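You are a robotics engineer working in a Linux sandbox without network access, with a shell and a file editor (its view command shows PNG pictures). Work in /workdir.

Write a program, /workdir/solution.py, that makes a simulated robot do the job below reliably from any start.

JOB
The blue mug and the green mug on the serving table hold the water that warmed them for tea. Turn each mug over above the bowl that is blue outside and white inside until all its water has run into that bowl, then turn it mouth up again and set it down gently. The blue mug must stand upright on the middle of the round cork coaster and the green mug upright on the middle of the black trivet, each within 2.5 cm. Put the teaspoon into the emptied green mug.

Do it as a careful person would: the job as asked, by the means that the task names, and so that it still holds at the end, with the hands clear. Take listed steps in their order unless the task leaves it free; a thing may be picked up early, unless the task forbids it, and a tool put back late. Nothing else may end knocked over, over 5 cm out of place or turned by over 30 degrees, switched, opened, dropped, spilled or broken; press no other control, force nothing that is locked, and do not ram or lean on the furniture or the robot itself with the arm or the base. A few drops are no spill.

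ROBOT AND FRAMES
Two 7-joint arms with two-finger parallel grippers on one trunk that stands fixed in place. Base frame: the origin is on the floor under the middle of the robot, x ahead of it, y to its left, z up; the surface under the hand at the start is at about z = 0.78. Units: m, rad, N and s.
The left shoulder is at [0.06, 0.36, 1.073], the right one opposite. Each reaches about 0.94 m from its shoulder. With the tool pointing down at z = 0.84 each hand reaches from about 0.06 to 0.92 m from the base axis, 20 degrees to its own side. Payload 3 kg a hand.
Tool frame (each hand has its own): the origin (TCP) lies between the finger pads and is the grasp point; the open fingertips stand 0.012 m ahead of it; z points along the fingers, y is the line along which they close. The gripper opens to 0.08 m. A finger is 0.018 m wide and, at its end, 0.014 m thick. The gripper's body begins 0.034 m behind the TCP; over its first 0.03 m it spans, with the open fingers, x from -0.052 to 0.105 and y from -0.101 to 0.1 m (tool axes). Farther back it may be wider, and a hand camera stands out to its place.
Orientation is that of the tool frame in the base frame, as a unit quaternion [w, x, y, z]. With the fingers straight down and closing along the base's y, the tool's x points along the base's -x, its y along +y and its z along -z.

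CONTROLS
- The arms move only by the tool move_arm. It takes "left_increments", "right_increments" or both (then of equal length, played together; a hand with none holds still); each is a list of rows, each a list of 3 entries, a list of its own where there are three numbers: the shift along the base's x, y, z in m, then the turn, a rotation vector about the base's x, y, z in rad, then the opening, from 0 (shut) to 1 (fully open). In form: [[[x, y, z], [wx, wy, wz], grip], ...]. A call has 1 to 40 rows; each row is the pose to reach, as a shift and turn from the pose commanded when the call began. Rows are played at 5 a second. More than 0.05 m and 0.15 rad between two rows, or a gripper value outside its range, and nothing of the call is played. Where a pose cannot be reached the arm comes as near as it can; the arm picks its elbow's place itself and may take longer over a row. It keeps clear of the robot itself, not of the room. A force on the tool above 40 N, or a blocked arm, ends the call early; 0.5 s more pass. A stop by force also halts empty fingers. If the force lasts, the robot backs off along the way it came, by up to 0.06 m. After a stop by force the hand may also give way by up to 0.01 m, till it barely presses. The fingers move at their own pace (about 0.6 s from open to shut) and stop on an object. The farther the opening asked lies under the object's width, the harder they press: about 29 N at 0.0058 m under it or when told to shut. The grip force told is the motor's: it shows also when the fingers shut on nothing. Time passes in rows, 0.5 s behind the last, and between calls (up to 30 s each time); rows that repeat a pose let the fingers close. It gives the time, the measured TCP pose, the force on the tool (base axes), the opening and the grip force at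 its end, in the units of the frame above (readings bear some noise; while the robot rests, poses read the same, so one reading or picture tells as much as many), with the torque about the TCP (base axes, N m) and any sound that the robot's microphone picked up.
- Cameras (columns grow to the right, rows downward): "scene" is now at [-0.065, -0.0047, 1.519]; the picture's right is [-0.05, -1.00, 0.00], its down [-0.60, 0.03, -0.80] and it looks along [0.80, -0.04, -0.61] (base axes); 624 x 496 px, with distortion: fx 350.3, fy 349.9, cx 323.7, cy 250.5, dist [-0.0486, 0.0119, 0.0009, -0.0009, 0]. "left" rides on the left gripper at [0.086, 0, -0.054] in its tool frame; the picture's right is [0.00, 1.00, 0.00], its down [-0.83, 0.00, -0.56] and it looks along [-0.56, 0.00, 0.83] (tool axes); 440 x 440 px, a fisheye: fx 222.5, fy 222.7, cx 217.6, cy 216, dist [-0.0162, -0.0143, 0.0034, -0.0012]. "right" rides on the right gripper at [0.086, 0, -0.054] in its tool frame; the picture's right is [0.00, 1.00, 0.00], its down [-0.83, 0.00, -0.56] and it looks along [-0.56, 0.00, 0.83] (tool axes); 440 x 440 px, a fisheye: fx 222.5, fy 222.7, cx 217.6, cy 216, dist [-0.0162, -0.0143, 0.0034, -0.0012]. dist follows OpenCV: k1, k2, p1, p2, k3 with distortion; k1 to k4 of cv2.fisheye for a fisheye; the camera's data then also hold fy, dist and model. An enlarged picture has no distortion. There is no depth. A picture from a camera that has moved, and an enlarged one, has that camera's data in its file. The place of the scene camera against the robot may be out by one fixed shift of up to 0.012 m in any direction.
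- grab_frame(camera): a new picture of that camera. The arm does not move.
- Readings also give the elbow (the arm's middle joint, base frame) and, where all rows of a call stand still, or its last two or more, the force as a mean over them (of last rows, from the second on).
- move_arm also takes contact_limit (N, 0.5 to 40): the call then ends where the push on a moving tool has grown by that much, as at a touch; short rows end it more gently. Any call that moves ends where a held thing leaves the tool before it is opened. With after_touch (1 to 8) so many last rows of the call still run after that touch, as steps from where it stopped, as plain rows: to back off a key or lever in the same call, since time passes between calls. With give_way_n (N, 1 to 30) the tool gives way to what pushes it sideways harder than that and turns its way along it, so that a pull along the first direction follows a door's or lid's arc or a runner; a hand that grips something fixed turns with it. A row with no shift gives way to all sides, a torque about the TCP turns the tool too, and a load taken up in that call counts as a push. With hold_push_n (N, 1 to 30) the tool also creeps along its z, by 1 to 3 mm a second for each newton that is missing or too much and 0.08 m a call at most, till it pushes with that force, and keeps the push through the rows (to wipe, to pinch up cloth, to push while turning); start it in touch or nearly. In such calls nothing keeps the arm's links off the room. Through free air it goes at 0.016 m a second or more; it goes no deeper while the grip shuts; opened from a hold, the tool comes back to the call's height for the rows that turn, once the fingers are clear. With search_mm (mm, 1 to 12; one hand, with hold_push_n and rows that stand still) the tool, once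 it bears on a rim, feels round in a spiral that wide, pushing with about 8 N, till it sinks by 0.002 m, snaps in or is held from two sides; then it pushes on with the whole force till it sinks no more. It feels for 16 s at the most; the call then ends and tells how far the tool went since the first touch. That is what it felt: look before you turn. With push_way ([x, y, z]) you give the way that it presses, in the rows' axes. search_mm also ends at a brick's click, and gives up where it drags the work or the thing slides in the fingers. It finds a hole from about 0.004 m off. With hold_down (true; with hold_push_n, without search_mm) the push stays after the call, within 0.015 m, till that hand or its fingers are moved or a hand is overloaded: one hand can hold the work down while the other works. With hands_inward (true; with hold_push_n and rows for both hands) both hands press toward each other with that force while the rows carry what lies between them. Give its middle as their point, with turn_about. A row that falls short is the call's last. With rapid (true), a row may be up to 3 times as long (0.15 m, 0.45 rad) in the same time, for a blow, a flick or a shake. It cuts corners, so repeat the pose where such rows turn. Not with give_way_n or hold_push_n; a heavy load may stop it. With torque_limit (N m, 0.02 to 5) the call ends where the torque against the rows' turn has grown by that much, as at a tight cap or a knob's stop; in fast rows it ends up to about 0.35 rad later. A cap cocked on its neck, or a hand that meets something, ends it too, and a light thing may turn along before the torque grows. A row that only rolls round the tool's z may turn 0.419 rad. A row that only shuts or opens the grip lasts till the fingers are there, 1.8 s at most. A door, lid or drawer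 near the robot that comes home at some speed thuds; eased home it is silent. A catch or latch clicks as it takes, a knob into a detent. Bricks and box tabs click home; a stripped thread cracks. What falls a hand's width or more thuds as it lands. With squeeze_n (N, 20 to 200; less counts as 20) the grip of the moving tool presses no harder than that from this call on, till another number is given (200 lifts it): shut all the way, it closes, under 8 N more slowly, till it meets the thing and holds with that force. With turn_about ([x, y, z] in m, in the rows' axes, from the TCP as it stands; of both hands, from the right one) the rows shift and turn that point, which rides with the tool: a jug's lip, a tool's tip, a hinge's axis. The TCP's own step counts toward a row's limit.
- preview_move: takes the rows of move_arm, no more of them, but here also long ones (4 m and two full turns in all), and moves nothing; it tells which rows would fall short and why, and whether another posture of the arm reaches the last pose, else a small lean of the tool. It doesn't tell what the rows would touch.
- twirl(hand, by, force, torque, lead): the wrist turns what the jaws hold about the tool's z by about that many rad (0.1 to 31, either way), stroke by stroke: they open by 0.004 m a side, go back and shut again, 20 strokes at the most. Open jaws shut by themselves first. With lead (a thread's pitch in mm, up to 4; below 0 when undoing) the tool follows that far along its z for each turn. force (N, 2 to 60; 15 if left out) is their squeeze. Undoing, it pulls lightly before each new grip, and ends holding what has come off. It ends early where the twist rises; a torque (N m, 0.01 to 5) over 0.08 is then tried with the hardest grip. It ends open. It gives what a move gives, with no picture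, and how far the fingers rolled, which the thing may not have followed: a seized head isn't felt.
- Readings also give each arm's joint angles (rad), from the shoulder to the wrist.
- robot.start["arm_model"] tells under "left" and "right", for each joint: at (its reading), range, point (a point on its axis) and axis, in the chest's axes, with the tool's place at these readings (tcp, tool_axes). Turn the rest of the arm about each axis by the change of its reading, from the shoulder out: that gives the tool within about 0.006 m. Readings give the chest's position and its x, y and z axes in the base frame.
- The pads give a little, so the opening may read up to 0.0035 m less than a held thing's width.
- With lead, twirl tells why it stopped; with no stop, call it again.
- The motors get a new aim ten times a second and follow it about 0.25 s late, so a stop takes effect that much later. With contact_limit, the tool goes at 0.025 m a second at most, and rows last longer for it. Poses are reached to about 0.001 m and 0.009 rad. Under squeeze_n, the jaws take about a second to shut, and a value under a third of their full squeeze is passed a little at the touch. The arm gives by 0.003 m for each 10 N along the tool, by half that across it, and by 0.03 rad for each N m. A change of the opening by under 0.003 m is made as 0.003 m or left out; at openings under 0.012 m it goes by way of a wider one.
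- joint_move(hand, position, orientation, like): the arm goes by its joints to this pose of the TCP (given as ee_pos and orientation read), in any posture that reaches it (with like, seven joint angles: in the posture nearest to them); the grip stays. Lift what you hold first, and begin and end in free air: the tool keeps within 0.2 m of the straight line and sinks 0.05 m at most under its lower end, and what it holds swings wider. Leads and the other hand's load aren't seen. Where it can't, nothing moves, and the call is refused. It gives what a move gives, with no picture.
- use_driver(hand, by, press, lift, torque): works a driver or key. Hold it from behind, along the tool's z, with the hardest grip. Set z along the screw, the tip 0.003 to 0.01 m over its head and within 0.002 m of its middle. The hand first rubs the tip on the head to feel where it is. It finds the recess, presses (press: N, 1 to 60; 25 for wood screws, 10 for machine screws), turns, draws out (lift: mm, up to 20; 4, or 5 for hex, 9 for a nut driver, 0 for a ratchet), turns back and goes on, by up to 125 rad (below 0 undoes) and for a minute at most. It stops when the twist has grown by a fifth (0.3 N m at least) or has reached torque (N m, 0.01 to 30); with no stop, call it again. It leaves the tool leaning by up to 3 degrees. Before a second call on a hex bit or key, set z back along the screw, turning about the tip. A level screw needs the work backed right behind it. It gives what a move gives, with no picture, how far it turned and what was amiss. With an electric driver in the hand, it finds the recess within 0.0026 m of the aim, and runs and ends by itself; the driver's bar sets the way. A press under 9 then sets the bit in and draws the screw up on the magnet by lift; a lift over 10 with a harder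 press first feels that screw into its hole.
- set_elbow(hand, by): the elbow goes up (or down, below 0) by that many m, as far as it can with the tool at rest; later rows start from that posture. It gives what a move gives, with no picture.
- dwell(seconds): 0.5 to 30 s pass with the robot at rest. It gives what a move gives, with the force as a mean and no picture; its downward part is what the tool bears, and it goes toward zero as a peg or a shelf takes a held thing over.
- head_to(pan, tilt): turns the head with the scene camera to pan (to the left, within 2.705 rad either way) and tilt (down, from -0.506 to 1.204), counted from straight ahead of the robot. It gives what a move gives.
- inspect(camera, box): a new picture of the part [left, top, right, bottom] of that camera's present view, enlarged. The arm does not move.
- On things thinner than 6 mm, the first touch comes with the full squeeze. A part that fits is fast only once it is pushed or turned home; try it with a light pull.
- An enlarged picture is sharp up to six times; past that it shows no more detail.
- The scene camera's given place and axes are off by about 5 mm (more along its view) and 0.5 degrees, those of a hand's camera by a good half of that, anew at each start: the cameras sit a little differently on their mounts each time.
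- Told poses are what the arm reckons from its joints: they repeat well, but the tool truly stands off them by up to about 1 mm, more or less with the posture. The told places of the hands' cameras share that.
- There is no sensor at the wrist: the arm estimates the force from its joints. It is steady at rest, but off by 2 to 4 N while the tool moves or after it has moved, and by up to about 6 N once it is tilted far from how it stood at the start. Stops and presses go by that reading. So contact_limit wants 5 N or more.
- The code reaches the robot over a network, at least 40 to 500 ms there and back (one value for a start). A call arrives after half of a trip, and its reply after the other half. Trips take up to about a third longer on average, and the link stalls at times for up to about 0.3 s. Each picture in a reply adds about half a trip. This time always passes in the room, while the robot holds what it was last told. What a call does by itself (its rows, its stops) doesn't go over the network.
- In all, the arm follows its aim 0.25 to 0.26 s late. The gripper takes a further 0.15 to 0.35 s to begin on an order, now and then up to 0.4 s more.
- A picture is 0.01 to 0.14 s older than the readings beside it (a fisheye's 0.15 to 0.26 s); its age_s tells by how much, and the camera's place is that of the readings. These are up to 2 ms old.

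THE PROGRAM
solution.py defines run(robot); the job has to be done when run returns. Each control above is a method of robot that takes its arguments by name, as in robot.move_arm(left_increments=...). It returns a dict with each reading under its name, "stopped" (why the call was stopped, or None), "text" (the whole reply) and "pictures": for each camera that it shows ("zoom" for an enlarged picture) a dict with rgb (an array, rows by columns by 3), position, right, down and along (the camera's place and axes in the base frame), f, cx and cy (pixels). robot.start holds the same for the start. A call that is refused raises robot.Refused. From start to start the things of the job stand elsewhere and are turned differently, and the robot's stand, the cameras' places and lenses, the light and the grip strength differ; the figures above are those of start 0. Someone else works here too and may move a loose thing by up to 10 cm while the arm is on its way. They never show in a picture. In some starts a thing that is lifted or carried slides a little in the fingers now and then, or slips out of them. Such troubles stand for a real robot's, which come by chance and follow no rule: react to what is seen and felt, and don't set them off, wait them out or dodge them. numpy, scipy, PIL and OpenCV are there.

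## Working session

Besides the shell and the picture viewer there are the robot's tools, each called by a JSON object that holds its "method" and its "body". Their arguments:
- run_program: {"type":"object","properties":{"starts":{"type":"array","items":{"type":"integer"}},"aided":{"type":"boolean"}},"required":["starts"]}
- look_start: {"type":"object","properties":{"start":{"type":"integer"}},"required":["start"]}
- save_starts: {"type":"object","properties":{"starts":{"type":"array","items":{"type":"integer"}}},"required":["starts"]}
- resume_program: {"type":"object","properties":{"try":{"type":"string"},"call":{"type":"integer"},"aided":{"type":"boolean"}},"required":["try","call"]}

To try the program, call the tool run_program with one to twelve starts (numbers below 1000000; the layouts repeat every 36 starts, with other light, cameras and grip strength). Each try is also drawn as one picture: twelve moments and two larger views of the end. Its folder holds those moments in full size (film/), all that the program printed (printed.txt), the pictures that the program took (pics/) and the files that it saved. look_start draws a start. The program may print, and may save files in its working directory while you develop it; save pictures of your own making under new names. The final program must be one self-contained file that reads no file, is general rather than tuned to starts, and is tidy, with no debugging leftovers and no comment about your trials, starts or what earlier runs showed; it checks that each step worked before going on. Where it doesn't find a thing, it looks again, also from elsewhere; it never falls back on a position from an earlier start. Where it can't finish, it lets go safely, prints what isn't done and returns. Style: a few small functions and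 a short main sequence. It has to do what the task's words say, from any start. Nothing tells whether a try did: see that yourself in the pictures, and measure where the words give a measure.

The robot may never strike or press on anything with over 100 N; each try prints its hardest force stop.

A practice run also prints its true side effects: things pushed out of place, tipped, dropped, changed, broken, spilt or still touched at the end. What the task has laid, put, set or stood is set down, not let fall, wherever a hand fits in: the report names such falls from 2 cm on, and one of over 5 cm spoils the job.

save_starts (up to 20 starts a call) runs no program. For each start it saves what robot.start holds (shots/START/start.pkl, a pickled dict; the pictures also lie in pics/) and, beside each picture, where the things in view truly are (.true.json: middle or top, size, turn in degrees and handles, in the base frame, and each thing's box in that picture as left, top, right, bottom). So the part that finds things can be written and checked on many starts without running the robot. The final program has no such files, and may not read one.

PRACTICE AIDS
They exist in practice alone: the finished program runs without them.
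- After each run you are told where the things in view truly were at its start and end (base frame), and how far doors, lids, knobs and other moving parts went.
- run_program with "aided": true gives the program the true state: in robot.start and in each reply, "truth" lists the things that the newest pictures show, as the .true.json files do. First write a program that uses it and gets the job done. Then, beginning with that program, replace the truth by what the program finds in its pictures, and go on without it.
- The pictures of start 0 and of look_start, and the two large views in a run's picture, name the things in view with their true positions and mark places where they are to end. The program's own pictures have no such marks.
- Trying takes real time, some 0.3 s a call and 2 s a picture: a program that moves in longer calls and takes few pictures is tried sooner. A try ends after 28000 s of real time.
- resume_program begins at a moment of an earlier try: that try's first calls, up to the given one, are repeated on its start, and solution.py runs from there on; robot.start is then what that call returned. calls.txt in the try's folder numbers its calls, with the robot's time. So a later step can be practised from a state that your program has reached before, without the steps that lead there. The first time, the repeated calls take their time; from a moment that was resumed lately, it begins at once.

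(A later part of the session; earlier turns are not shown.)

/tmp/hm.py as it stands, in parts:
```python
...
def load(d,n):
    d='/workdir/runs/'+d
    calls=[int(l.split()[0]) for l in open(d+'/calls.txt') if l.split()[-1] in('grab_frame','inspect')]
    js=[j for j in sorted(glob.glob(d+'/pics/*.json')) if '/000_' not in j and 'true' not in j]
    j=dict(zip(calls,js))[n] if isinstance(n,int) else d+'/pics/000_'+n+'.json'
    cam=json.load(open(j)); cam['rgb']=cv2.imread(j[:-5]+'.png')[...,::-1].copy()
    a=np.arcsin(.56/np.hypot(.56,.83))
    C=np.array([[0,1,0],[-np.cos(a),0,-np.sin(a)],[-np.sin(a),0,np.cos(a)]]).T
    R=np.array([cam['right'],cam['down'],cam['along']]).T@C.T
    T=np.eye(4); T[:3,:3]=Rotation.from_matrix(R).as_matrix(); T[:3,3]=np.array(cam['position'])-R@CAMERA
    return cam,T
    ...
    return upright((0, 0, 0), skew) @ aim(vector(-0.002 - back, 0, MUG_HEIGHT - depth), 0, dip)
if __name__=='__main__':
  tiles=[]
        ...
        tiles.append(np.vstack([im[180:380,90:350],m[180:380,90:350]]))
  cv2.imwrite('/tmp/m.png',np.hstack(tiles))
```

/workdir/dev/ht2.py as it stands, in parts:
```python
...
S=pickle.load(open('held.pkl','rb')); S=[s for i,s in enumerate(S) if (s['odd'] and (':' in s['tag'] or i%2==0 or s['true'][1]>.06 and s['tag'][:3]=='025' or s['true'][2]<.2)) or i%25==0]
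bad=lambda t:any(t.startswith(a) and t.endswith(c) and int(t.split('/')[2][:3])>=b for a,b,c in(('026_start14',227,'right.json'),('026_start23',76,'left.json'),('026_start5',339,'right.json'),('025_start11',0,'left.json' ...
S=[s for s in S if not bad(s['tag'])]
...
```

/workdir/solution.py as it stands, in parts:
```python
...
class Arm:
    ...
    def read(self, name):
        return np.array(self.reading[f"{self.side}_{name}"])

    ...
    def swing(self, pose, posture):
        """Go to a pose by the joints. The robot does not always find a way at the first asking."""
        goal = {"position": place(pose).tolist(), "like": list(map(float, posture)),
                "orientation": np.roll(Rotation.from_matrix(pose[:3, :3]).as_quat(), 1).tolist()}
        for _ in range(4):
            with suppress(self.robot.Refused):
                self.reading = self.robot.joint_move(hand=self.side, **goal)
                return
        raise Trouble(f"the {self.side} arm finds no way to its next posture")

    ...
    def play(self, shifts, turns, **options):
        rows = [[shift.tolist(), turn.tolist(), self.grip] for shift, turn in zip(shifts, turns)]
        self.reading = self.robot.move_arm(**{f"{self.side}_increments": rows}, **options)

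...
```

{"method": "run_program", "body": {"starts": [320,321,322,323,324,325,326,327,328,329,330,331]}}

```text
start 320: the program ran to its end; ended at 436 s after 163 calls; force stops 0; side effects: none; picture: runs/058_start320/film.png
truly, at the start (base frame, m): mug middle [0.872, 0.487, 0.827], turned 180.0 degrees; slop bowl middle [0.923, -0.006, 0.814], turned 7.0 degrees; coaster top [0.659, 0.414, 0.786], turned -177.0 degrees; mug middle [0.695, 0.022, 0.827], turned 180.0 degrees; trivet top [0.704, -0.185, 0.798], turned -21.0 degrees; teaspoon middle [0.648, 0.173, 0.787], turned -139.0 degrees; trivet middle [0.704, -0.185, 0.789], turned -21.0 degrees
truly, at the end (base frame, m): mug middle [0.647, 0.415, 0.833], turned -180.0 degrees; slop bowl middle [0.923, -0.006, 0.814], turned 7.0 degrees; coaster top [0.659, 0.414, 0.786], turned -177.0 degrees; mug middle [0.689, -0.185, 0.845], turned -179.0 degrees; trivet top [0.704, -0.185, 0.798], turned -21.0 degrees; teaspoon middle [0.719, -0.168, 0.868], turned -131.0 degrees; coaster middle [0.659, 0.414, 0.783], turned -177.0 degrees; sponge middle [0.925, -0.6, 0.796]
truly, parts that move: kettle switch turns from 0 (shut) to 14 (open) degrees: 0 at the start, 0 to 0 on the way, 0 at the end; kettle lid turns from 0 (shut) to 82 (open) degrees: -0 at the start, -0 to -0 on the way, -0 at the end; left serving table drawer slides from 0 (shut) to 340 (open) mm: 0 at the start, 0 to 0 on the way, 0 at the end; middle serving table drawer slides from 0 (shut) to 340 (open) mm: 0 at the start, 0 to 0 on the way, 0 at the end
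Done.

start 321: the program ran to its end; ended at 461 s after 161 calls; force stops 0; side effects: none; picture: runs/058_start321/film.png
truly, at the start (base frame, m): mug middle [0.777, 0.474, 0.827], turned 180.0 degrees; slop bowl middle [0.836, 0.079, 0.814], turned -128.0 degrees; coaster top [0.882, 0.323, 0.786], turned 7.0 degrees; mug middle [0.732, -0.092, 0.827], turned 180.0 degrees; trivet top [0.721, -0.39, 0.798], turned -10.0 degrees; teaspoon middle [0.686, 0.126, 0.787], turned -76.0 degrees; trivet middle [0.721, -0.39, 0.789], turned -10.0 degrees
truly, at the end (base frame, m): mug middle [0.866, 0.325, 0.833], turned 178.0 degrees; slop bowl middle [0.836, 0.079, 0.814], turned -128.0 degrees; coaster top [0.882, 0.323, 0.786], turned 7.0 degrees; mug middle [0.706, -0.391, 0.845], turned 180.0 degrees; trivet top [0.721, -0.39, 0.798], turned -10.0 degrees; teaspoon middle [0.722, -0.373, 0.867], turned -79.0 degrees; trivet middle [0.721, -0.39, 0.789], turned -10.0 degrees; sponge middle [0.925, -0.6, 0.796]
truly, parts that move: kettle switch turns from 0 (shut) to 14 (open) degrees: 0 at the start, 0 to 0 on the way, 0 at the end; left serving table drawer slides from 0 (shut) to 340 (open) mm: 0 at the start, 0 to 0 on the way, 0 at the end; kettle lid turns from 0 (shut) to 82 (open) degrees: -0 at the start, -0 to -0 on the way, -0 at the end; middle serving table drawer slides from 0 (shut) to 340 (open) mm: 0 at the start, 0 to 0 on the way, 0 at the end
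Done.

start 322: the program ran to its end; ended at 427 s after 162 calls; force stops 0; side effects: none; picture: runs/058_start322/film.png
truly, at the start (base frame, m): mug middle [0.869, 0.502, 0.827], turned 180.0 degrees; slop bowl middle [0.887, 0.142, 0.814], turned 160.0 degrees; coaster top [0.663, 0.262, 0.786], turned -87.0 degrees; mug middle [0.675, -0.099, 0.827], turned 180.0 degrees; trivet top [0.712, -0.297, 0.798], turned -51.0 degrees; teaspoon middle [0.667, 0.124, 0.787], turned 100.0 degrees; trivet middle [0.712, -0.297, 0.789], turned -51.0 degrees; coaster middle [0.663, 0.262, 0.783], turned -87.0 degrees
truly, at the end (base frame, m): mug middle [0.647, 0.263, 0.833], turned 177.0 degrees; slop bowl middle [0.887, 0.142, 0.814], turned 160.0 degrees; coaster top [0.663, 0.262, 0.786], turned -87.0 degrees; mug middle [0.699, -0.295, 0.845], turned -178.0 degrees; trivet top [0.712, -0.297, 0.798], turned -51.0 degrees; teaspoon middle [0.71, -0.278, 0.867], turned -67.0 degrees; trivet middle [0.712, -0.297, 0.789], turned -51.0 degrees; sponge middle [0.925, -0.6, 0.796]
truly, parts that move: kettle switch turns from 0 (shut) to 14 (open) degrees: 0 at the start, 0 to 0 on the way, 0 at the end; kettle lid turns from 0 (shut) to 82 (open) degrees: -0 at the start, -0 to -0 on the way, -0 at the end; left serving table drawer slides from 0 (shut) to 340 (open) mm: 0 at the start, 0 to 0 on the way, 0 at the end; middle serving table drawer slides from 0 (shut) to 340 (open) mm: 0 at the start, 0 to 0 on the way, 0 at the end
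Done.

start 323: the program ran to its end; ended at 333 s after 142 calls; force stops 0; side effects: none; picture: runs/058_start323/film.png
truly, at the start (base frame, m): mug middle [0.839, 0.357, 0.827], turned 180.0 degrees; slop bowl middle [0.83, 0.136, 0.814], turned -66.0 degrees; coaster top [0.676, 0.383, 0.786], turned 1.0 degrees; mug middle [0.604, -0.199, 0.827], turned 180.0 degrees; trivet top [0.66, -0.494, 0.798], turned 157.0 degrees; teaspoon middle [0.683, -0.04, 0.787], turned -98.0 degrees
truly, at the end (base frame, m): mug middle [0.66, 0.388, 0.833], turned 179.0 degrees; slop bowl middle [0.83, 0.136, 0.814], turned -66.0 degrees; coaster top [0.676, 0.383, 0.786], turned 1.0 degrees; mug middle [0.646, -0.494, 0.845], turned 179.0 degrees; trivet top [0.66, -0.494, 0.798], turned 157.0 degrees; teaspoon middle [0.666, -0.476, 0.867], turned -103.0 degrees; trivet middle [0.66, -0.494, 0.789], turned 157.0 degrees; coaster middle [0.676, 0.383, 0.783], turned 1.0 degrees; sponge middle [0.875, -0.7, 0.796]
truly, parts that move: kettle lid turns from 0 (shut) to 82 (open) degrees: -0 at the start, -0 to -0 on the way, -0 at the end; kettle switch turns from 0 (shut) to 14 (open) degrees: 0 at the start, 0 to 0 on the way, 0 at the end; left serving table drawer slides from 0 (shut) to 340 (open) mm: 0 at the start, 0 to 0 on the way, 0 at the end; middle serving table drawer slides from 0 (shut) to 340 (open) mm: 0 at the start, 0 to 0 on the way, 0 at the end
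Done.

start 324: the program ran to its end; ended at 339 s after 134 calls; force stops 0; side effects: none; picture: runs/058_start324/film.png
truly, at the start (base frame, m): mug middle [0.823, 0.312, 0.827], turned 180.0 degrees; slop bowl middle [0.804, -0.01, 0.814], turned 93.0 degrees; coaster top [0.62, 0.394, 0.786], turned 99.0 degrees; mug middle [0.705, -0.154, 0.827], turned 180.0 degrees; trivet top [0.641, -0.318, 0.798], turned 79.0 degrees; teaspoon middle [0.599, 0.06, 0.787], turned -52.0 degrees; trivet middle [0.641, -0.318, 0.789], turned 79.0 degrees; tea bag middle [0.834, -0.234, 0.784]; tea bag middle [0.833, -0.172, 0.784]
truly, at the end (base frame, m): mug middle [0.604, 0.396, 0.833], turned -180.0 degrees; slop bowl middle [0.804, -0.01, 0.814], turned 93.0 degrees; coaster top [0.62, 0.394, 0.786], turned 99.0 degrees; mug middle [0.627, -0.316, 0.845], turned -179.0 degrees; trivet top [0.641, -0.318, 0.798], turned 79.0 degrees; teaspoon middle [0.642, -0.297, 0.867], turned -81.0 degrees; coaster middle [0.62, 0.394, 0.783], turned 99.0 degrees; sponge middle [0.875, -0.65, 0.796]; trivet middle [0.641, -0.318, 0.789], turned 79.0 degrees
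truly, parts that move: kettle switch turns from 0 (shut) to 14 (open) degrees: 0 at the start, 0 to 0 on the way, 0 at the end; kettle lid turns from 0 (shut) to 82 (open) degrees: -0 at the start, -0 to -0 on the way, -0 at the end; left serving table drawer slides from 0 (shut) to 340 (open) mm: 0 at the start, 0 to 0 on the way, 0 at the end; middle serving table drawer slides from 0 (shut) to 340 (open) mm: 0 at the start, 0 to 0 on the way, 0 at the end
Done.

start 325: the program ran to its end; ended at 316 s after 138 calls; force stops 0; side effects: none; picture: runs/058_start325/film.png
truly, at the start (base frame, m): mug middle [0.739, 0.273, 0.827], turned 180.0 degrees; slop bowl middle [0.856, 0.029, 0.814], turned 68.0 degrees; coaster top [0.664, 0.141, 0.786], turned -94.0 degrees; mug middle [0.599, -0.187, 0.827], turned 180.0 degrees; trivet top [0.659, -0.545, 0.798], turned -101.0 degrees; teaspoon middle [0.656, -0.102, 0.787], turned -170.0 degrees; coaster middle [0.664, 0.141, 0.783], turned -94.0 degrees
truly, at the end (base frame, m): mug middle [0.651, 0.143, 0.833], turned 179.0 degrees; slop bowl middle [0.856, 0.029, 0.814], turned 68.0 degrees; coaster top [0.664, 0.141, 0.786], turned -94.0 degrees; mug middle [0.644, -0.543, 0.845], turned 178.0 degrees; trivet top [0.659, -0.545, 0.798], turned -101.0 degrees; teaspoon middle [0.661, -0.525, 0.867], turned -87.0 degrees; trivet middle [0.659, -0.545, 0.789], turned -101.0 degrees; sponge middle [0.875, -0.7, 0.796]
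truly, parts that move: kettle switch turns from 0 (shut) to 14 (open) degrees: 0 at the start, 0 to 0 on the way, 0 at the end; kettle lid turns from 0 (shut) to 82 (open) degrees: -0 at the start, -0 to -0 on the way, -0 at the end; left serving table drawer slides from 0 (shut) to 340 (open) mm: 0 at the start, 0 to 0 on the way, 0 at the end; middle serving table drawer slides from 0 (shut) to 340 (open) mm: 0 at the start, 0 to 0 on the way, 0 at the end; dial turns from 0 (shut) to 355 (open) degrees: 0 at the start, 0 to 0 on the way, 0 at the end
Done.

start 326: the program ran to its end; ended at 461 s after 162 calls; force stops 0; side effects: none; picture: runs/058_start326/film.png
truly, at the start (base frame, m): mug middle [0.788, 0.176, 0.827], turned 180.0 degrees; slop bowl middle [0.901, -0.116, 0.814], turned -92.0 degrees; coaster top [0.66, 0.198, 0.786], turned 176.0 degrees; mug middle [0.665, -0.276, 0.827], turned 180.0 degrees; trivet top [0.676, -0.521, 0.798], turned -176.0 degrees; teaspoon middle [0.649, -0.152, 0.787], turned -100.0 degrees
truly, at the end (base frame, m): mug middle [0.652, 0.189, 0.833], turned -139.0 degrees; slop bowl middle [0.901, -0.116, 0.814], turned -92.0 degrees; coaster top [0.66, 0.198, 0.786], turned 176.0 degrees; mug middle [0.66, -0.52, 0.845], turned 179.0 degrees; trivet top [0.676, -0.521, 0.798], turned -176.0 degrees; teaspoon middle [0.677, -0.502, 0.867], turned -84.0 degrees; trivet middle [0.676, -0.521, 0.789], turned -176.0 degrees; sponge middle [0.925, -0.7, 0.796]
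truly, parts that move: left serving table drawer slides from 0 (shut) to 340 (open) mm: 0 at the start, 0 to 0 on the way, 0 at the end; kettle switch turns from 0 (shut) to 14 (open) degrees: 0 at the start, 0 to 0 on the way, 0 at the end; kettle lid turns from 0 (shut) to 82 (open) degrees: -0 at the start, -0 to -0 on the way, -0 at the end; middle serving table drawer slides from 0 (shut) to 340 (open) mm: 0 at the start, 0 to 0 on the way, 0 at the end
Done.

start 327: the program ran to its end; ended at 333 s after 138 calls; force stops 0; side effects: none; picture: runs/058_start327/film.png
truly, at the start (base frame, m): mug middle [0.865, 0.39, 0.827], turned 180.0 degrees; slop bowl middle [0.836, 0.076, 0.814], turned -72.0 degrees; coaster top [0.599, 0.319, 0.786], turned -106.0 degrees; mug middle [0.624, -0.284, 0.827], turned 180.0 degrees; trivet top [0.66, -0.457, 0.798], turned -109.0 degrees; teaspoon middle [0.587, 0.001, 0.787], turned 54.0 degrees; trivet middle [0.66, -0.457, 0.789], turned -109.0 degrees
truly, at the end (base frame, m): mug middle [0.585, 0.32, 0.833], turned 178.0 degrees; slop bowl middle [0.836, 0.076, 0.814], turned -72.0 degrees; coaster top [0.599, 0.319, 0.786], turned -106.0 degrees; mug middle [0.644, -0.457, 0.845], turned -175.0 degrees; trivet top [0.66, -0.457, 0.798], turned -109.0 degrees; teaspoon middle [0.656, -0.438, 0.867], turned -75.0 degrees; trivet middle [0.66, -0.457, 0.789], turned -109.0 degrees; sponge middle [0.875, -0.65, 0.796]; coaster middle [0.599, 0.319, 0.783], turned -106.0 degrees
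truly, parts that move: kettle lid turns from 0 (shut) to 82 (open) degrees: -0 at the start, -0 to -0 on the way, -0 at the end; kettle switch turns from 0 (shut) to 14 (open) degrees: 0 at the start, 0 to 0 on the way, 0 at the end; left serving table drawer slides from 0 (shut) to 340 (open) mm: 0 at the start, 0 to 0 on the way, 0 at the end; middle serving table drawer slides from 0 (shut) to 340 (open) mm: 0 at the start, 0 to 0 on the way, 0 at the end
Done.

start 328: the program ran to its end; ended at 469 s after 192 calls; force stops 0; side effects: none; picture: runs/058_start328/film.png
truly, at the start (base frame, m): mug middle [0.908, 0.154, 0.827], turned 180.0 degrees; slop bowl middle [0.916, -0.07, 0.814], turned 90.0 degrees; coaster top [0.807, 0.284, 0.786], turned -138.0 degrees; mug middle [0.715, -0.183, 0.827], turned 180.0 degrees; trivet top [0.71, -0.55, 0.798], turned -26.0 degrees; teaspoon middle [0.749, -0.093, 0.787], turned -4.0 degrees
truly, at the end (base frame, m): mug middle [0.792, 0.286, 0.833], turned 180.0 degrees; slop bowl middle [0.916, -0.07, 0.814], turned 90.0 degrees; coaster top [0.807, 0.284, 0.786], turned -138.0 degrees; mug middle [0.694, -0.549, 0.845], turned 179.0 degrees; trivet top [0.71, -0.55, 0.798], turned -26.0 degrees; teaspoon middle [0.715, -0.532, 0.866], turned -101.0 degrees; trivet middle [0.71, -0.55, 0.789], turned -26.0 degrees; sponge middle [0.925, -0.7, 0.796]
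truly, parts that move: left serving table drawer slides from 0 (shut) to 340 (open) mm: 0 at the start, 0 to 0 on the way, 0 at the end; kettle switch turns from 0 (shut) to 14 (open) degrees: 0 at the start, 0 to 0 on the way, 0 at the end; kettle lid turns from 0 (shut) to 82 (open) degrees: -0 at the start, -0 to -0 on the way, -0 at the end; middle serving table drawer slides from 0 (shut) to 340 (open) mm: 0 at the start, 0 to 0 on the way, 0 at the end
Done.

start 329: the program ran to its end; ended at 424 s after 156 calls; force stops 0; side effects: none; picture: runs/058_start329/film.png
truly, at the start (base frame, m): mug middle [0.955, 0.405, 0.827], turned 180.0 degrees; slop bowl middle [0.694, 0.195, 0.814], turned -113.0 degrees; coaster top [0.719, 0.41, 0.786], turned -166.0 degrees; mug middle [0.629, -0.132, 0.827], turned 180.0 degrees; trivet top [0.646, -0.401, 0.798], turned 39.0 degrees; teaspoon middle [0.712, 0.035, 0.787], turned 0.0 degrees; trivet middle [0.646, -0.401, 0.789], turned 39.0 degrees; tea bag middle [0.834, -0.234, 0.784]
truly, at the end (base frame, m): mug middle [0.704, 0.407, 0.833], turned -172.0 degrees; slop bowl middle [0.694, 0.195, 0.814], turned -113.0 degrees; coaster top [0.719, 0.41, 0.786], turned -166.0 degrees; mug middle [0.635, -0.402, 0.845], turned -169.0 degrees; trivet top [0.646, -0.401, 0.798], turned 39.0 degrees; teaspoon middle [0.641, -0.381, 0.869], turned -60.0 degrees; trivet middle [0.646, -0.401, 0.789], turned 39.0 degrees; coaster middle [0.719, 0.41, 0.783], turned -166.0 degrees; sponge middle [0.875, -0.65, 0.796]
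truly, parts that move: kettle lid turns from 0 (shut) to 82 (open) degrees: -0 at the start, -0 to -0 on the way, -0 at the end; kettle switch turns from 0 (shut) to 14 (open) degrees: 0 at the start, 0 to 0 on the way, 0 at the end; left serving table drawer slides from 0 (shut) to 340 (open) mm: 0 at the start, 0 to 0 on the way, 0 at the end; middle serving table drawer slides from 0 (shut) to 340 (open) mm: 0 at the start, 0 to 0 on the way, 0 at the end
Done.

start 330: the program ran to its end; ended at 389 s after 153 calls; force stops 0; side effects: none; picture: runs/058_start330/film.png
truly, at the start (base frame, m): mug middle [0.948, 0.47, 0.827], turned 180.0 degrees; slop bowl middle [0.86, 0.092, 0.814], turned 134.0 degrees; coaster top [0.721, 0.4, 0.786], turned -78.0 degrees; mug middle [0.772, -0.118, 0.827], turned 180.0 degrees; trivet top [0.683, -0.353, 0.798], turned 2.0 degrees; teaspoon middle [0.655, 0.015, 0.787], turned -126.0 degrees; trivet middle [0.683, -0.353, 0.789], turned 2.0 degrees
truly, at the end (base frame, m): mug middle [0.707, 0.401, 0.833], turned -180.0 degrees; slop bowl middle [0.86, 0.092, 0.814], turned 134.0 degrees; coaster top [0.721, 0.4, 0.786], turned -78.0 degrees; mug middle [0.669, -0.35, 0.845], turned 179.0 degrees; trivet top [0.683, -0.353, 0.798], turned 2.0 degrees; teaspoon middle [0.675, -0.325, 0.873], turned -66.0 degrees; coaster middle [0.721, 0.4, 0.783], turned -78.0 degrees; trivet middle [0.683, -0.353, 0.789], turned 2.0 degrees; sponge middle [0.925, -0.65, 0.796]
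truly, parts that move: kettle lid turns from 0 (shut) to 82 (open) degrees: -0 at the start, -0 to -0 on the way, -0 at the end; kettle switch turns from 0 (shut) to 14 (open) degrees: 0 at the start, 0 to 0 on the way, 0 at the end; left serving table drawer slides from 0 (shut) to 340 (open) mm: 0 at the start, 0 to 0 on the way, 0 at the end; middle serving table drawer slides from 0 (shut) to 340 (open) mm: 0 at the start, 0 to 0 on the way, 0 at the end
Done.

start 331: the program ran to its end; ended at 371 s after 154 calls; force stops 0; side effects: none; picture: runs/058_start331/film.png
truly, at the start (base frame, m): mug middle [0.814, 0.342, 0.827], turned 180.0 degrees; slop bowl middle [0.87, -0.065, 0.814], turned -4.0 degrees; coaster top [0.614, 0.24, 0.786], turned 23.0 degrees; mug middle [0.706, -0.112, 0.827], turned 180.0 degrees; trivet top [0.653, -0.329, 0.798], turned 71.0 degrees; teaspoon middle [0.645, 0.032, 0.787], turned 87.0 degrees; coaster middle [0.614, 0.24, 0.783], turned 23.0 degrees; trivet middle [0.653, -0.329, 0.789], turned 71.0 degrees
truly, at the end (base frame, m): mug middle [0.601, 0.235, 0.833], turned -149.0 degrees; slop bowl middle [0.87, -0.065, 0.814], turned -4.0 degrees; coaster top [0.614, 0.24, 0.786], turned 23.0 degrees; mug middle [0.637, -0.327, 0.845], turned -177.0 degrees; trivet top [0.653, -0.329, 0.798], turned 71.0 degrees; teaspoon middle [0.662, -0.299, 0.873], turned -105.0 degrees; trivet middle [0.653, -0.329, 0.789], turned 71.0 degrees; sponge middle [0.875, -0.65, 0.796]
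truly, parts that move: kettle switch turns from 0 (shut) to 14 (open) degrees: 0 at the start, 0 to 0 on the way, 0 at the end; kettle lid turns from 0 (shut) to 82 (open) degrees: -0 at the start, -0 to -0 on the way, -0 at the end; left serving table drawer slides from 0 (shut) to 340 (open) mm: 0 at the start, 0 to 0 on the way, 0 at the end; middle serving table drawer slides from 0 (shut) to 340 (open) mm: 0 at the start, 0 to 0 on the way, 0 at the end
Trying to empty the blue mug and stand it on the coaster: the left hand met something on its way.
Done.
```

{"method": "run_program", "body": {"starts": [332,333,334,335,336,337,338,339,340,341,342,343]}}

```text
start 332: the program ran to its end; ended at 345 s after 138 calls; force stops 0; side effects: none; picture: runs/059_start332/film.png
truly, at the start (base frame, m): mug middle [0.868, 0.318, 0.827], turned 180.0 degrees; slop bowl middle [0.836, 0.085, 0.814], turned -35.0 degrees; coaster top [0.626, 0.327, 0.786], turned 26.0 degrees; mug middle [0.666, -0.091, 0.827], turned 180.0 degrees; trivet top [0.641, -0.301, 0.798], turned -5.0 degrees; teaspoon middle [0.593, 0.049, 0.787], turned 95.0 degrees; trivet middle [0.641, -0.301, 0.789], turned -5.0 degrees; tea bag middle [0.834, -0.184, 0.784]; coaster middle [0.626, 0.327, 0.783], turned 26.0 degrees
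truly, at the end (base frame, m): mug middle [0.612, 0.328, 0.833], turned 179.0 degrees; slop bowl middle [0.836, 0.085, 0.814], turned -35.0 degrees; coaster top [0.626, 0.327, 0.786], turned 26.0 degrees; mug middle [0.628, -0.302, 0.845], turned -180.0 degrees; trivet top [0.641, -0.301, 0.798], turned -5.0 degrees; teaspoon middle [0.65, -0.321, 0.868], turned 100.0 degrees; sponge middle [0.875, -0.6, 0.796]; coaster middle [0.626, 0.327, 0.783], turned 26.0 degrees; trivet middle [0.641, -0.301, 0.789], turned -5.0 degrees
truly, parts that move: kettle switch turns from 0 (shut) to 14 (open) degrees: 0 at the start, 0 to 0 on the way, 0 at the end; kettle lid turns from 0 (shut) to 82 (open) degrees: -0 at the start, -0 to -0 on the way, -0 at the end; left serving table drawer slides from 0 (shut) to 340 (open) mm: 0 at the start, 0 to 0 on the way, 0 at the end; middle serving table drawer slides from 0 (shut) to 340 (open) mm: 0 at the start, 0 to 0 on the way, 0 at the end
Done.

start 333: the program ran to its end; ended at 543 s after 199 calls; force stops 0; side effects: none; picture: runs/059_start333/film.png
truly, at the start (base frame, m): mug middle [0.94, 0.347, 0.827], turned 180.0 degrees; slop bowl middle [0.855, 0.144, 0.814], turned 174.0 degrees; coaster top [0.674, 0.412, 0.786], turned 94.0 degrees; mug middle [0.744, -0.164, 0.827], turned 180.0 degrees; trivet top [0.693, -0.443, 0.798], turned -36.0 degrees; teaspoon middle [0.645, -0.06, 0.787], turned 85.0 degrees; trivet middle [0.693, -0.443, 0.789], turned -36.0 degrees; coaster middle [0.674, 0.412, 0.783], turned 94.0 degrees
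truly, at the end (base frame, m): mug middle [0.662, 0.416, 0.833], turned 172.0 degrees; slop bowl middle [0.855, 0.144, 0.814], turned 174.0 degrees; coaster top [0.674, 0.411, 0.786], turned 95.0 degrees; mug middle [0.682, -0.441, 0.845], turned -175.0 degrees; trivet top [0.693, -0.443, 0.798], turned -36.0 degrees; teaspoon middle [0.699, -0.421, 0.867], turned -89.0 degrees; trivet middle [0.693, -0.443, 0.789], turned -36.0 degrees; coaster middle [0.674, 0.411, 0.783], turned 95.0 degrees; sponge middle [0.925, -0.65, 0.796]
truly, parts that move: kettle switch turns from 0 (shut) to 14 (open) degrees: 0 at the start, 0 to 0 on the way, 0 at the end; kettle lid turns from 0 (shut) to 82 (open) degrees: -0 at the start, -0 to -0 on the way, -0 at the end; left serving table drawer slides from 0 (shut) to 340 (open) mm: 0 at the start, 0 to 0 on the way, 0 at the end; middle serving table drawer slides from 0 (shut) to 340 (open) mm: 0 at the start, 0 to 0 on the way, 0 at the end
Trying to empty the blue mug and stand it on the coaster: the blue mug has slipped out of the fingers.
Trying to put the teaspoon into the green mug: the teaspoon is not where the hand was going.
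Trying to put the teaspoon into the green mug: the teaspoon has slipped out of the fingers.
Done.

start 334: the program ran to its end; ended at 570 s after 225 calls; force stops 0; side effects: none; picture: runs/059_start334/film.png
truly, at the start (base frame, m): mug middle [0.686, 0.392, 0.827], turned 180.0 degrees; slop bowl middle [0.847, 0.177, 0.814], turned -113.0 degrees; coaster top [0.63, 0.26, 0.786], turned 180.0 degrees; mug middle [0.628, -0.096, 0.827], turned 180.0 degrees; trivet top [0.67, -0.347, 0.798], turned -3.0 degrees; teaspoon middle [0.596, 0.137, 0.787], turned 38.0 degrees; coaster middle [0.63, 0.26, 0.783], turned 180.0 degrees
truly, at the end (base frame, m): mug middle [0.614, 0.263, 0.833], turned -178.0 degrees; slop bowl middle [0.847, 0.177, 0.814], turned -113.0 degrees; coaster top [0.63, 0.26, 0.786], turned -180.0 degrees; mug middle [0.655, -0.345, 0.845], turned 179.0 degrees; trivet top [0.67, -0.347, 0.798], turned -3.0 degrees; teaspoon middle [0.663, -0.326, 0.869], turned -65.0 degrees; trivet middle [0.67, -0.347, 0.789], turned -3.0 degrees; sponge middle [0.875, -0.6, 0.796]
truly, parts that move: left serving table drawer slides from 0 (shut) to 340 (open) mm: 0 at the start, 0 to 0 on the way, 0 at the end; kettle switch turns from 0 (shut) to 14 (open) degrees: 0 at the start, 0 to 0 on the way, 0 at the end; kettle lid turns from 0 (shut) to 82 (open) degrees: -0 at the start, -0 to -0 on the way, -0 at the end; middle serving table drawer slides from 0 (shut) to 340 (open) mm: 0 at the start, 0 to 0 on the way, 0 at the end
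Trying to empty the green mug and stand it on the trivet: the green mug has slipped out of the fingers.
Trying to put the teaspoon into the green mug: the teaspoon is not where the hand was going.
Trying to put the teaspoon into the green mug: the teaspoon has slipped out of the fingers.
Done.

start 335: the program ran to its end; ended at 356 s after 141 calls; force stops 0; side effects: none; picture: runs/059_start335/film.png
truly, at the start (base frame, m): mug middle [0.921, 0.131, 0.827], turned 180.0 degrees; slop bowl middle [0.75, 0.205, 0.814], turned -23.0 degrees; coaster top [0.736, 0.4, 0.786], turned -88.0 degrees; mug middle [0.681, -0.176, 0.827], turned 180.0 degrees; trivet top [0.643, -0.429, 0.798], turned 175.0 degrees; teaspoon middle [0.758, 0.036, 0.787], turned 4.0 degrees; trivet middle [0.643, -0.429, 0.789], turned 175.0 degrees; tea bag middle [0.834, -0.234, 0.784]; tea bag middle [0.833, -0.172, 0.784]
truly, at the end (base frame, m): mug middle [0.723, 0.396, 0.833], turned -145.0 degrees; slop bowl middle [0.75, 0.205, 0.814], turned -23.0 degrees; coaster top [0.736, 0.4, 0.786], turned -88.0 degrees; mug middle [0.629, -0.427, 0.845], turned 178.0 degrees; trivet top [0.643, -0.429, 0.798], turned 175.0 degrees; teaspoon middle [0.635, -0.412, 0.868], turned -57.0 degrees; trivet middle [0.643, -0.429, 0.789], turned 175.0 degrees; coaster middle [0.736, 0.4, 0.783], turned -88.0 degrees; sponge middle [0.875, -0.65, 0.796]
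truly, parts that move: left serving table drawer slides from 0 (shut) to 340 (open) mm: 0 at the start, 0 to 0 on the way, 0 at the end; kettle switch turns from 0 (shut) to 14 (open) degrees: 0 at the start, 0 to 0 on the way, 0 at the end; kettle lid turns from 0 (shut) to 82 (open) degrees: -0 at the start, -0 to -0 on the way, -0 at the end; middle serving table drawer slides from 0 (shut) to 340 (open) mm: 0 at the start, 0 to 0 on the way, 0 at the end
Done.

start 336: the program ran to its end; ended at 401 s after 161 calls; force stops 0; side effects: none; picture: runs/059_start336/film.png
truly, at the start (base frame, m): mug middle [0.756, 0.367, 0.827], turned 180.0 degrees; slop bowl middle [0.876, 0.093, 0.814], turned -45.0 degrees; coaster top [0.644, 0.242, 0.786], turned -15.0 degrees; mug middle [0.644, -0.157, 0.827], turned 180.0 degrees; trivet top [0.705, -0.468, 0.798], turned 136.0 degrees; teaspoon middle [0.732, 0.044, 0.787], turned 86.0 degrees; trivet middle [0.705, -0.468, 0.789], turned 136.0 degrees; tea bag middle [0.884, -0.234, 0.784]; tea bag middle [0.883, -0.172, 0.784]
truly, at the end (base frame, m): mug middle [0.629, 0.245, 0.833], turned 178.0 degrees; slop bowl middle [0.876, 0.093, 0.814], turned -45.0 degrees; coaster top [0.644, 0.242, 0.786], turned -15.0 degrees; mug middle [0.692, -0.466, 0.845], turned 178.0 degrees; trivet top [0.705, -0.468, 0.798], turned 136.0 degrees; teaspoon middle [0.72, -0.483, 0.867], turned 122.0 degrees; trivet middle [0.705, -0.468, 0.789], turned 136.0 degrees; sponge middle [0.925, -0.65, 0.796]
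truly, parts that move: left serving table drawer slides from 0 (shut) to 340 (open) mm: 0 at the start, 0 to 0 on the way, 0 at the end; kettle switch turns from 0 (shut) to 14 (open) degrees: 0 at the start, 0 to 0 on the way, 0 at the end; kettle lid turns from 0 (shut) to 82 (open) degrees: -0 at the start, -0 to -0 on the way, -0 at the end; middle serving table drawer slides from 0 (shut) to 340 (open) mm: 0 at the start, 0 to 0 on the way, 0 at the end
Trying to empty the green mug and stand it on the trivet: the green mug has slipped out of the fingers.
Done.

start 337: the program ran to its end; ended at 413 s after 163 calls; force stops 0; side effects: none; picture: runs/059_start337/film.png
truly, at the start (base frame, m): mug middle [0.858, 0.387, 0.827], turned 180.0 degrees; slop bowl middle [0.951, 0.069, 0.814], turned -16.0 degrees; coaster top [0.781, 0.26, 0.786], turned 10.0 degrees; mug middle [0.732, -0.15, 0.827], turned 180.0 degrees; trivet top [0.741, -0.306, 0.798], turned 0.0 degrees; teaspoon middle [0.703, 0.009, 0.787], turned 100.0 degrees
truly, at the end (base frame, m): mug middle [0.771, 0.264, 0.833], turned 179.0 degrees; slop bowl middle [0.951, 0.069, 0.814], turned -16.0 degrees; coaster top [0.781, 0.26, 0.786], turned 10.0 degrees; mug middle [0.727, -0.307, 0.845], turned -178.0 degrees; trivet top [0.741, -0.306, 0.798], turned 0.0 degrees; teaspoon middle [0.757, -0.319, 0.867], turned 130.0 degrees; trivet middle [0.741, -0.306, 0.789], turned 0.0 degrees
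truly, parts that move: kettle switch turns from 0 (shut) to 14 (open) degrees: 0 at the start, 0 to 0 on the way, 0 at the end; left serving table drawer slides from 0 (shut) to 340 (open) mm: 0 at the start, 0 to 0 on the way, 0 at the end; kettle lid turns from 0 (shut) to 82 (open) degrees: -0 at the start, -0 to -0 on the way, -0 at the end; middle serving table drawer slides from 0 (shut) to 340 (open) mm: 0 at the start, 0 to 0 on the way, 0 at the end
Done.

start 338: the program ran to its end; ended at 466 s after 191 calls; force stops 0; side effects: none; picture: runs/059_start338/film.png
truly, at the start (base frame, m): mug middle [0.784, 0.3, 0.827], turned 180.0 degrees; slop bowl middle [0.88, 0.125, 0.814], turned 97.0 degrees; coaster top [0.71, 0.455, 0.786], turned -84.0 degrees; mug middle [0.646, -0.197, 0.827], turned 180.0 degrees; trivet top [0.616, -0.372, 0.798], turned 91.0 degrees; teaspoon middle [0.711, -0.076, 0.787], turned 62.0 degrees; trivet middle [0.616, -0.372, 0.789], turned 91.0 degrees; tea bag middle [0.834, -0.184, 0.784]; tea bag middle [0.833, -0.122, 0.784]; tumbler middle [0.91, -0.155, 0.826], turned -90.0 degrees
truly, at the end (base frame, m): mug middle [0.695, 0.453, 0.833], turned -179.0 degrees; slop bowl middle [0.88, 0.125, 0.814], turned 97.0 degrees; coaster top [0.71, 0.455, 0.786], turned -84.0 degrees; mug middle [0.602, -0.372, 0.845], turned -180.0 degrees; trivet top [0.616, -0.372, 0.798], turned 91.0 degrees; teaspoon middle [0.62, -0.353, 0.867], turned -91.0 degrees; coaster middle [0.71, 0.455, 0.783], turned -84.0 degrees; trivet middle [0.616, -0.372, 0.789], turned 91.0 degrees; sponge middle [0.875, -0.6, 0.796]
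truly, parts that move: kettle switch turns from 0 (shut) to 14 (open) degrees: 0 at the start, 0 to 0 on the way, 0 at the end; kettle lid turns from 0 (shut) to 82 (open) degrees: -0 at the start, -0 to -0 on the way, -0 at the end; left serving table drawer slides from 0 (shut) to 340 (open) mm: 0 at the start, 0 to 0 on the way, 0 at the end; middle serving table drawer slides from 0 (shut) to 340 (open) mm: 0 at the start, 0 to 0 on the way, 0 at the end
Trying to empty the green mug and stand it on the trivet: the green mug has slipped out of the fingers.
Done.

start 339: the program ran to its end; ended at 695 s after 252 calls; force stops 0; side effects: none; picture: runs/059_start339/film.png
truly, at the start (base frame, m): mug middle [0.815, 0.256, 0.827], turned 180.0 degrees; slop bowl middle [0.907, 0.102, 0.814], turned 80.0 degrees; coaster top [0.668, 0.44, 0.786], turned -20.0 degrees; mug middle [0.69, -0.179, 0.827], turned 180.0 degrees; trivet top [0.706, -0.523, 0.798], turned 28.0 degrees; teaspoon middle [0.687, 0.057, 0.787], turned -95.0 degrees
truly, at the end (base frame, m): mug middle [0.655, 0.45, 0.833], turned 152.0 degrees; slop bowl middle [0.907, 0.102, 0.814], turned 80.0 degrees; coaster top [0.668, 0.44, 0.786], turned -20.0 degrees; mug middle [0.692, -0.52, 0.845], turned -179.0 degrees; trivet top [0.706, -0.523, 0.798], turned 28.0 degrees; teaspoon middle [0.724, -0.506, 0.867], turned -146.0 degrees; trivet middle [0.706, -0.523, 0.789], turned 28.0 degrees; coaster middle [0.668, 0.44, 0.783], turned -20.0 degrees; sponge middle [0.925, -0.65, 0.796]
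truly, parts that move: left serving table drawer slides from 0 (shut) to 340 (open) mm: 0 at the start, 0 to 0 on the way, 0 at the end; kettle switch turns from 0 (shut) to 14 (open) degrees: 0 at the start, 0 to 0 on the way, 0 at the end; kettle lid turns from 0 (shut) to 82 (open) degrees: -0 at the start, -0 to -0 on the way, -0 at the end; middle serving table drawer slides from 0 (shut) to 340 (open) mm: 0 at the start, 0 to 0 on the way, 0 at the end; dial turns from 0 (shut) to 355 (open) degrees: 0 at the start, 0 to 0 on the way, 0 at the end
Trying to empty the green mug and stand it on the trivet: the green mug has slipped out of the fingers.
Trying to put the teaspoon into the green mug: the teaspoon has slipped out of the fingers.
Trying to put the teaspoon into the green mug: the teaspoon has slipped out of the fingers.
Trying to put the teaspoon into the green mug: the teaspoon has slipped out of the fingers.
Done.

start 340: the program ran to its end; ended at 415 s after 157 calls; force stops 0; side effects: none; picture: runs/059_start340/film.png
truly, at the start (base frame, m): mug middle [0.955, 0.331, 0.827], turned 180.0 degrees; slop bowl middle [0.879, 0.086, 0.814], turned 60.0 degrees; coaster top [0.779, 0.405, 0.786], turned -64.0 degrees; mug middle [0.72, -0.173, 0.827], turned 180.0 degrees; trivet top [0.75, -0.383, 0.798], turned -82.0 degrees; teaspoon middle [0.701, 0.127, 0.787], turned 87.0 degrees
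truly, at the end (base frame, m): mug middle [0.766, 0.407, 0.833], turned -180.0 degrees; slop bowl middle [0.879, 0.086, 0.814], turned 60.0 degrees; coaster top [0.779, 0.405, 0.786], turned -65.0 degrees; mug middle [0.736, -0.382, 0.845], turned -180.0 degrees; trivet top [0.75, -0.383, 0.798], turned -81.0 degrees; teaspoon middle [0.763, -0.397, 0.867], turned 115.0 degrees; trivet middle [0.75, -0.383, 0.789], turned -81.0 degrees; coaster middle [0.779, 0.405, 0.783], turned -65.0 degrees
truly, parts that move: kettle switch turns from 0 (shut) to 14 (open) degrees: 0 at the start, 0 to 0 on the way, 0 at the end; kettle lid turns from 0 (shut) to 82 (open) degrees: -0 at the start, -0 to -0 on the way, -0 at the end; left serving table drawer slides from 0 (shut) to 340 (open) mm: 0 at the start, 0 to 0 on the way, 0 at the end; middle serving table drawer slides from 0 (shut) to 340 (open) mm: 0 at the start, 0 to 0 on the way, 0 at the end
Done.

start 341: the program ran to its end; ended at 358 s after 134 calls; force stops 0; side effects: none; picture: runs/059_start341/film.png
truly, at the start (base frame, m): mug middle [0.931, 0.268, 0.827], turned 180.0 degrees; slop bowl middle [0.848, -0.005, 0.814], turned -34.0 degrees; coaster top [0.67, 0.171, 0.786], turned -174.0 degrees; mug middle [0.787, -0.194, 0.827], turned 180.0 degrees; trivet top [0.689, -0.476, 0.798], turned 51.0 degrees; teaspoon middle [0.63, 0.023, 0.787], turned 81.0 degrees; coaster middle [0.67, 0.171, 0.783], turned -174.0 degrees
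truly, at the end (base frame, m): mug middle [0.657, 0.171, 0.833], turned -180.0 degrees; slop bowl middle [0.848, -0.005, 0.814], turned -34.0 degrees; coaster top [0.67, 0.171, 0.786], turned -174.0 degrees; mug middle [0.677, -0.464, 0.845], turned 144.0 degrees; trivet top [0.689, -0.476, 0.798], turned 51.0 degrees; teaspoon middle [0.689, -0.457, 0.867], turned -79.0 degrees; trivet middle [0.689, -0.476, 0.789], turned 51.0 degrees; sponge middle [0.925, -0.7, 0.796]
truly, parts that move: kettle switch turns from 0 (shut) to 14 (open) degrees: 0 at the start, 0 to 0 on the way, 0 at the end; kettle lid turns from 0 (shut) to 82 (open) degrees: -0 at the start, -0 to -0 on the way, -0 at the end; left serving table drawer slides from 0 (shut) to 340 (open) mm: 0 at the start, 0 to 0 on the way, 0 at the end; middle serving table drawer slides from 0 (shut) to 340 (open) mm: 0 at the start, 0 to 0 on the way, 0 at the end
Done.

start 342: the program ran to its end; ended at 369 s after 141 calls; force stops 0; side effects: none; picture: runs/059_start342/film.png
truly, at the start (base frame, m): mug middle [0.852, 0.224, 0.827], turned 180.0 degrees; slop bowl middle [0.821, 0.081, 0.814], turned 92.0 degrees; coaster top [0.662, 0.352, 0.786], turned -59.0 degrees; mug middle [0.731, -0.126, 0.827], turned 180.0 degrees; trivet top [0.633, -0.331, 0.798], turned 105.0 degrees; teaspoon middle [0.651, 0.018, 0.787], turned -145.0 degrees; trivet middle [0.633, -0.331, 0.789], turned 105.0 degrees; tea bag middle [0.833, -0.222, 0.784]; tea bag middle [0.834, -0.284, 0.784]; coaster middle [0.662, 0.352, 0.783], turned -59.0 degrees; tumbler middle [0.91, -0.255, 0.826], turned -90.0 degrees
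truly, at the end (base frame, m): mug middle [0.641, 0.353, 0.833], turned -170.0 degrees; slop bowl middle [0.821, 0.081, 0.814], turned 92.0 degrees; coaster top [0.662, 0.352, 0.786], turned -59.0 degrees; mug middle [0.619, -0.33, 0.845], turned 180.0 degrees; trivet top [0.633, -0.331, 0.798], turned 105.0 degrees; teaspoon middle [0.632, -0.312, 0.867], turned -76.0 degrees; coaster middle [0.662, 0.352, 0.783], turned -59.0 degrees; trivet middle [0.633, -0.331, 0.789], turned 105.0 degrees; sponge middle [0.875, -0.7, 0.796]
truly, parts that move: kettle switch turns from 0 (shut) to 14 (open) degrees: 0 at the start, 0 to 0 on the way, 0 at the end; kettle lid turns from 0 (shut) to 82 (open) degrees: -0 at the start, -0 to -0 on the way, -0 at the end; left serving table drawer slides from 0 (shut) to 340 (open) mm: 0 at the start, 0 to 0 on the way, 0 at the end; middle serving table drawer slides from 0 (shut) to 340 (open) mm: 0 at the start, 0 to 0 on the way, 0 at the end
Done.

start 343: the program ran to its end; ended at 436 s after 166 calls; force stops 0; side effects: none; picture: runs/059_start343/film.png
truly, at the start (base frame, m): mug middle [0.778, 0.323, 0.827], turned 180.0 degrees; slop bowl middle [0.859, 0.167, 0.814], turned -84.0 degrees; coaster top [0.674, 0.196, 0.786], turned 11.0 degrees; mug middle [0.729, -0.206, 0.827], turned 180.0 degrees; trivet top [0.732, -0.394, 0.798], turned -3.0 degrees; teaspoon middle [0.642, 0.04, 0.787], turned -52.0 degrees; coaster middle [0.674, 0.196, 0.783], turned 11.0 degrees
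truly, at the end (base frame, m): mug middle [0.656, 0.196, 0.833], turned 179.0 degrees; slop bowl middle [0.859, 0.167, 0.814], turned -84.0 degrees; coaster top [0.674, 0.196, 0.786], turned 10.0 degrees; mug middle [0.72, -0.391, 0.845], turned 179.0 degrees; trivet top [0.732, -0.394, 0.798], turned -3.0 degrees; teaspoon middle [0.739, -0.373, 0.867], turned -96.0 degrees; trivet middle [0.732, -0.394, 0.789], turned -3.0 degrees; sponge middle [0.925, -0.65, 0.796]
truly, parts that move: left serving table drawer slides from 0 (shut) to 340 (open) mm: 0 at the start, 0 to 0 on the way, 0 at the end; kettle switch turns from 0 (shut) to 14 (open) degrees: 0 at the start, 0 to 0 on the way, 0 at the end; kettle lid turns from 0 (shut) to 82 (open) degrees: -0 at the start, -0 to -0 on the way, -0 at the end; middle serving table drawer slides from 0 (shut) to 340 (open) mm: 0 at the start, 0 to 0 on the way, 0 at the end
Done.
```

```bash
cd /workdir && cmp solution.py runs/059_start343/solution.py && cmp solution.py runs/056_start224/solution.py && echo same; grep -c "slipped out" runs/05[6-9]_*/printed.txt | grep -v ':0'; cat runs/05[6-9]_*/printed.txt | sed 's/Trying to [^:]*: //' | sort | uniq -c; cat > /tmp/fin.py <<'EOF'
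exec(open('/tmp/hm.py').read().split("if __name__")[0])
tiles=[]
for d in sorted(glob.glob('/workdir/runs/059_*')):
    name=d.split('/')[-1]
    lines=[l.split() for l in open(d+'/calls.txt')]
    calls=[int(l[0]) for l in lines if l[-1] in('grab_frame','inspect')]
    js=[j for j in sorted(glob.glob(d+'/pics/*.json')) if '/000_' not in j and 'true' not in j]
    J=dict(zip(calls,js)); after={}
    for n in calls:
        if J[n].endswith(('left.json','right.json')) and all(l[-1]=='move_arm' for l in lines[n-5:n-1]) and lines[n-6][-1]!='joint_move':
            c,T=load(name,n)
            if 0.88<T[2,3]<0.95 and lines[n][-1] in('move_arm','joint_move') and 'joint_move' in [l[-1] for l in lines[n:n+2]]: after[T[1,3]>0]=c['rgb'][...,::-1]
    t=[cv2.resize(after[k][90:330,100:340],(190,190)) if k in after else np.zeros((190,190,3),np.uint8) for k in (True,False)]
    z=sorted(glob.glob(d+'/pics/*_zoom.png'))
    im=cv2.imread(z[-4]); h,w=im.shape[:2]; t.append(cv2.resize(im[h//2-h//3:h//2+h//3,w//2-h//3:w//2+h//3],(190,190),interpolation=cv2.INTER_AREA))
    im=cv2.imread(z[-2]); h,w=im.shape[:2]; t.append(cv2.resize(im[:h*3//4,:h*3//4],(190,190),interpolation=cv2.INTER_AREA))
    t=np.ascontiguousarray(np.hstack(t)); cv2.putText(t,d[-3:],(4,16),0,0.6,(0,255,255),2); tiles.append(t)
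cv2.imwrite('/tmp/m.png',np.vstack([np.hstack(tiles[i:i+2]) for i in range(0,12,2)]))
EOF
python3 /tmp/fin.py; grep -nE "open\(|truth|imwrite|pickle|import " solution.py; wc -l solution.py
```

```text
same
runs/057_start309/printed.txt:2
runs/057_start312/printed.txt:3
runs/059_start333/printed.txt:2
runs/059_start334/printed.txt:2
runs/059_start336/printed.txt:1
runs/059_start338/printed.txt:1
runs/059_start339/printed.txt:4
     38 Done.
      1 the blue mug has slipped out of the fingers.
      8 the green mug has slipped out of the fingers.
      1 the green mug is not where the hand was going.
      1 the left hand met something on its way.
      6 the teaspoon has slipped out of the fingers.
      4 the teaspoon is not where the hand was going.
8:from collections import Counter, namedtuple
9:from contextlib import suppress
10:from functools import partial
12:import cv2
13:import numpy as np
14:from numpy.linalg import inv, norm
15:from scipy.optimize import least_squares
16:from scipy.spatial.transform import Rotation
1202 solution.py
```

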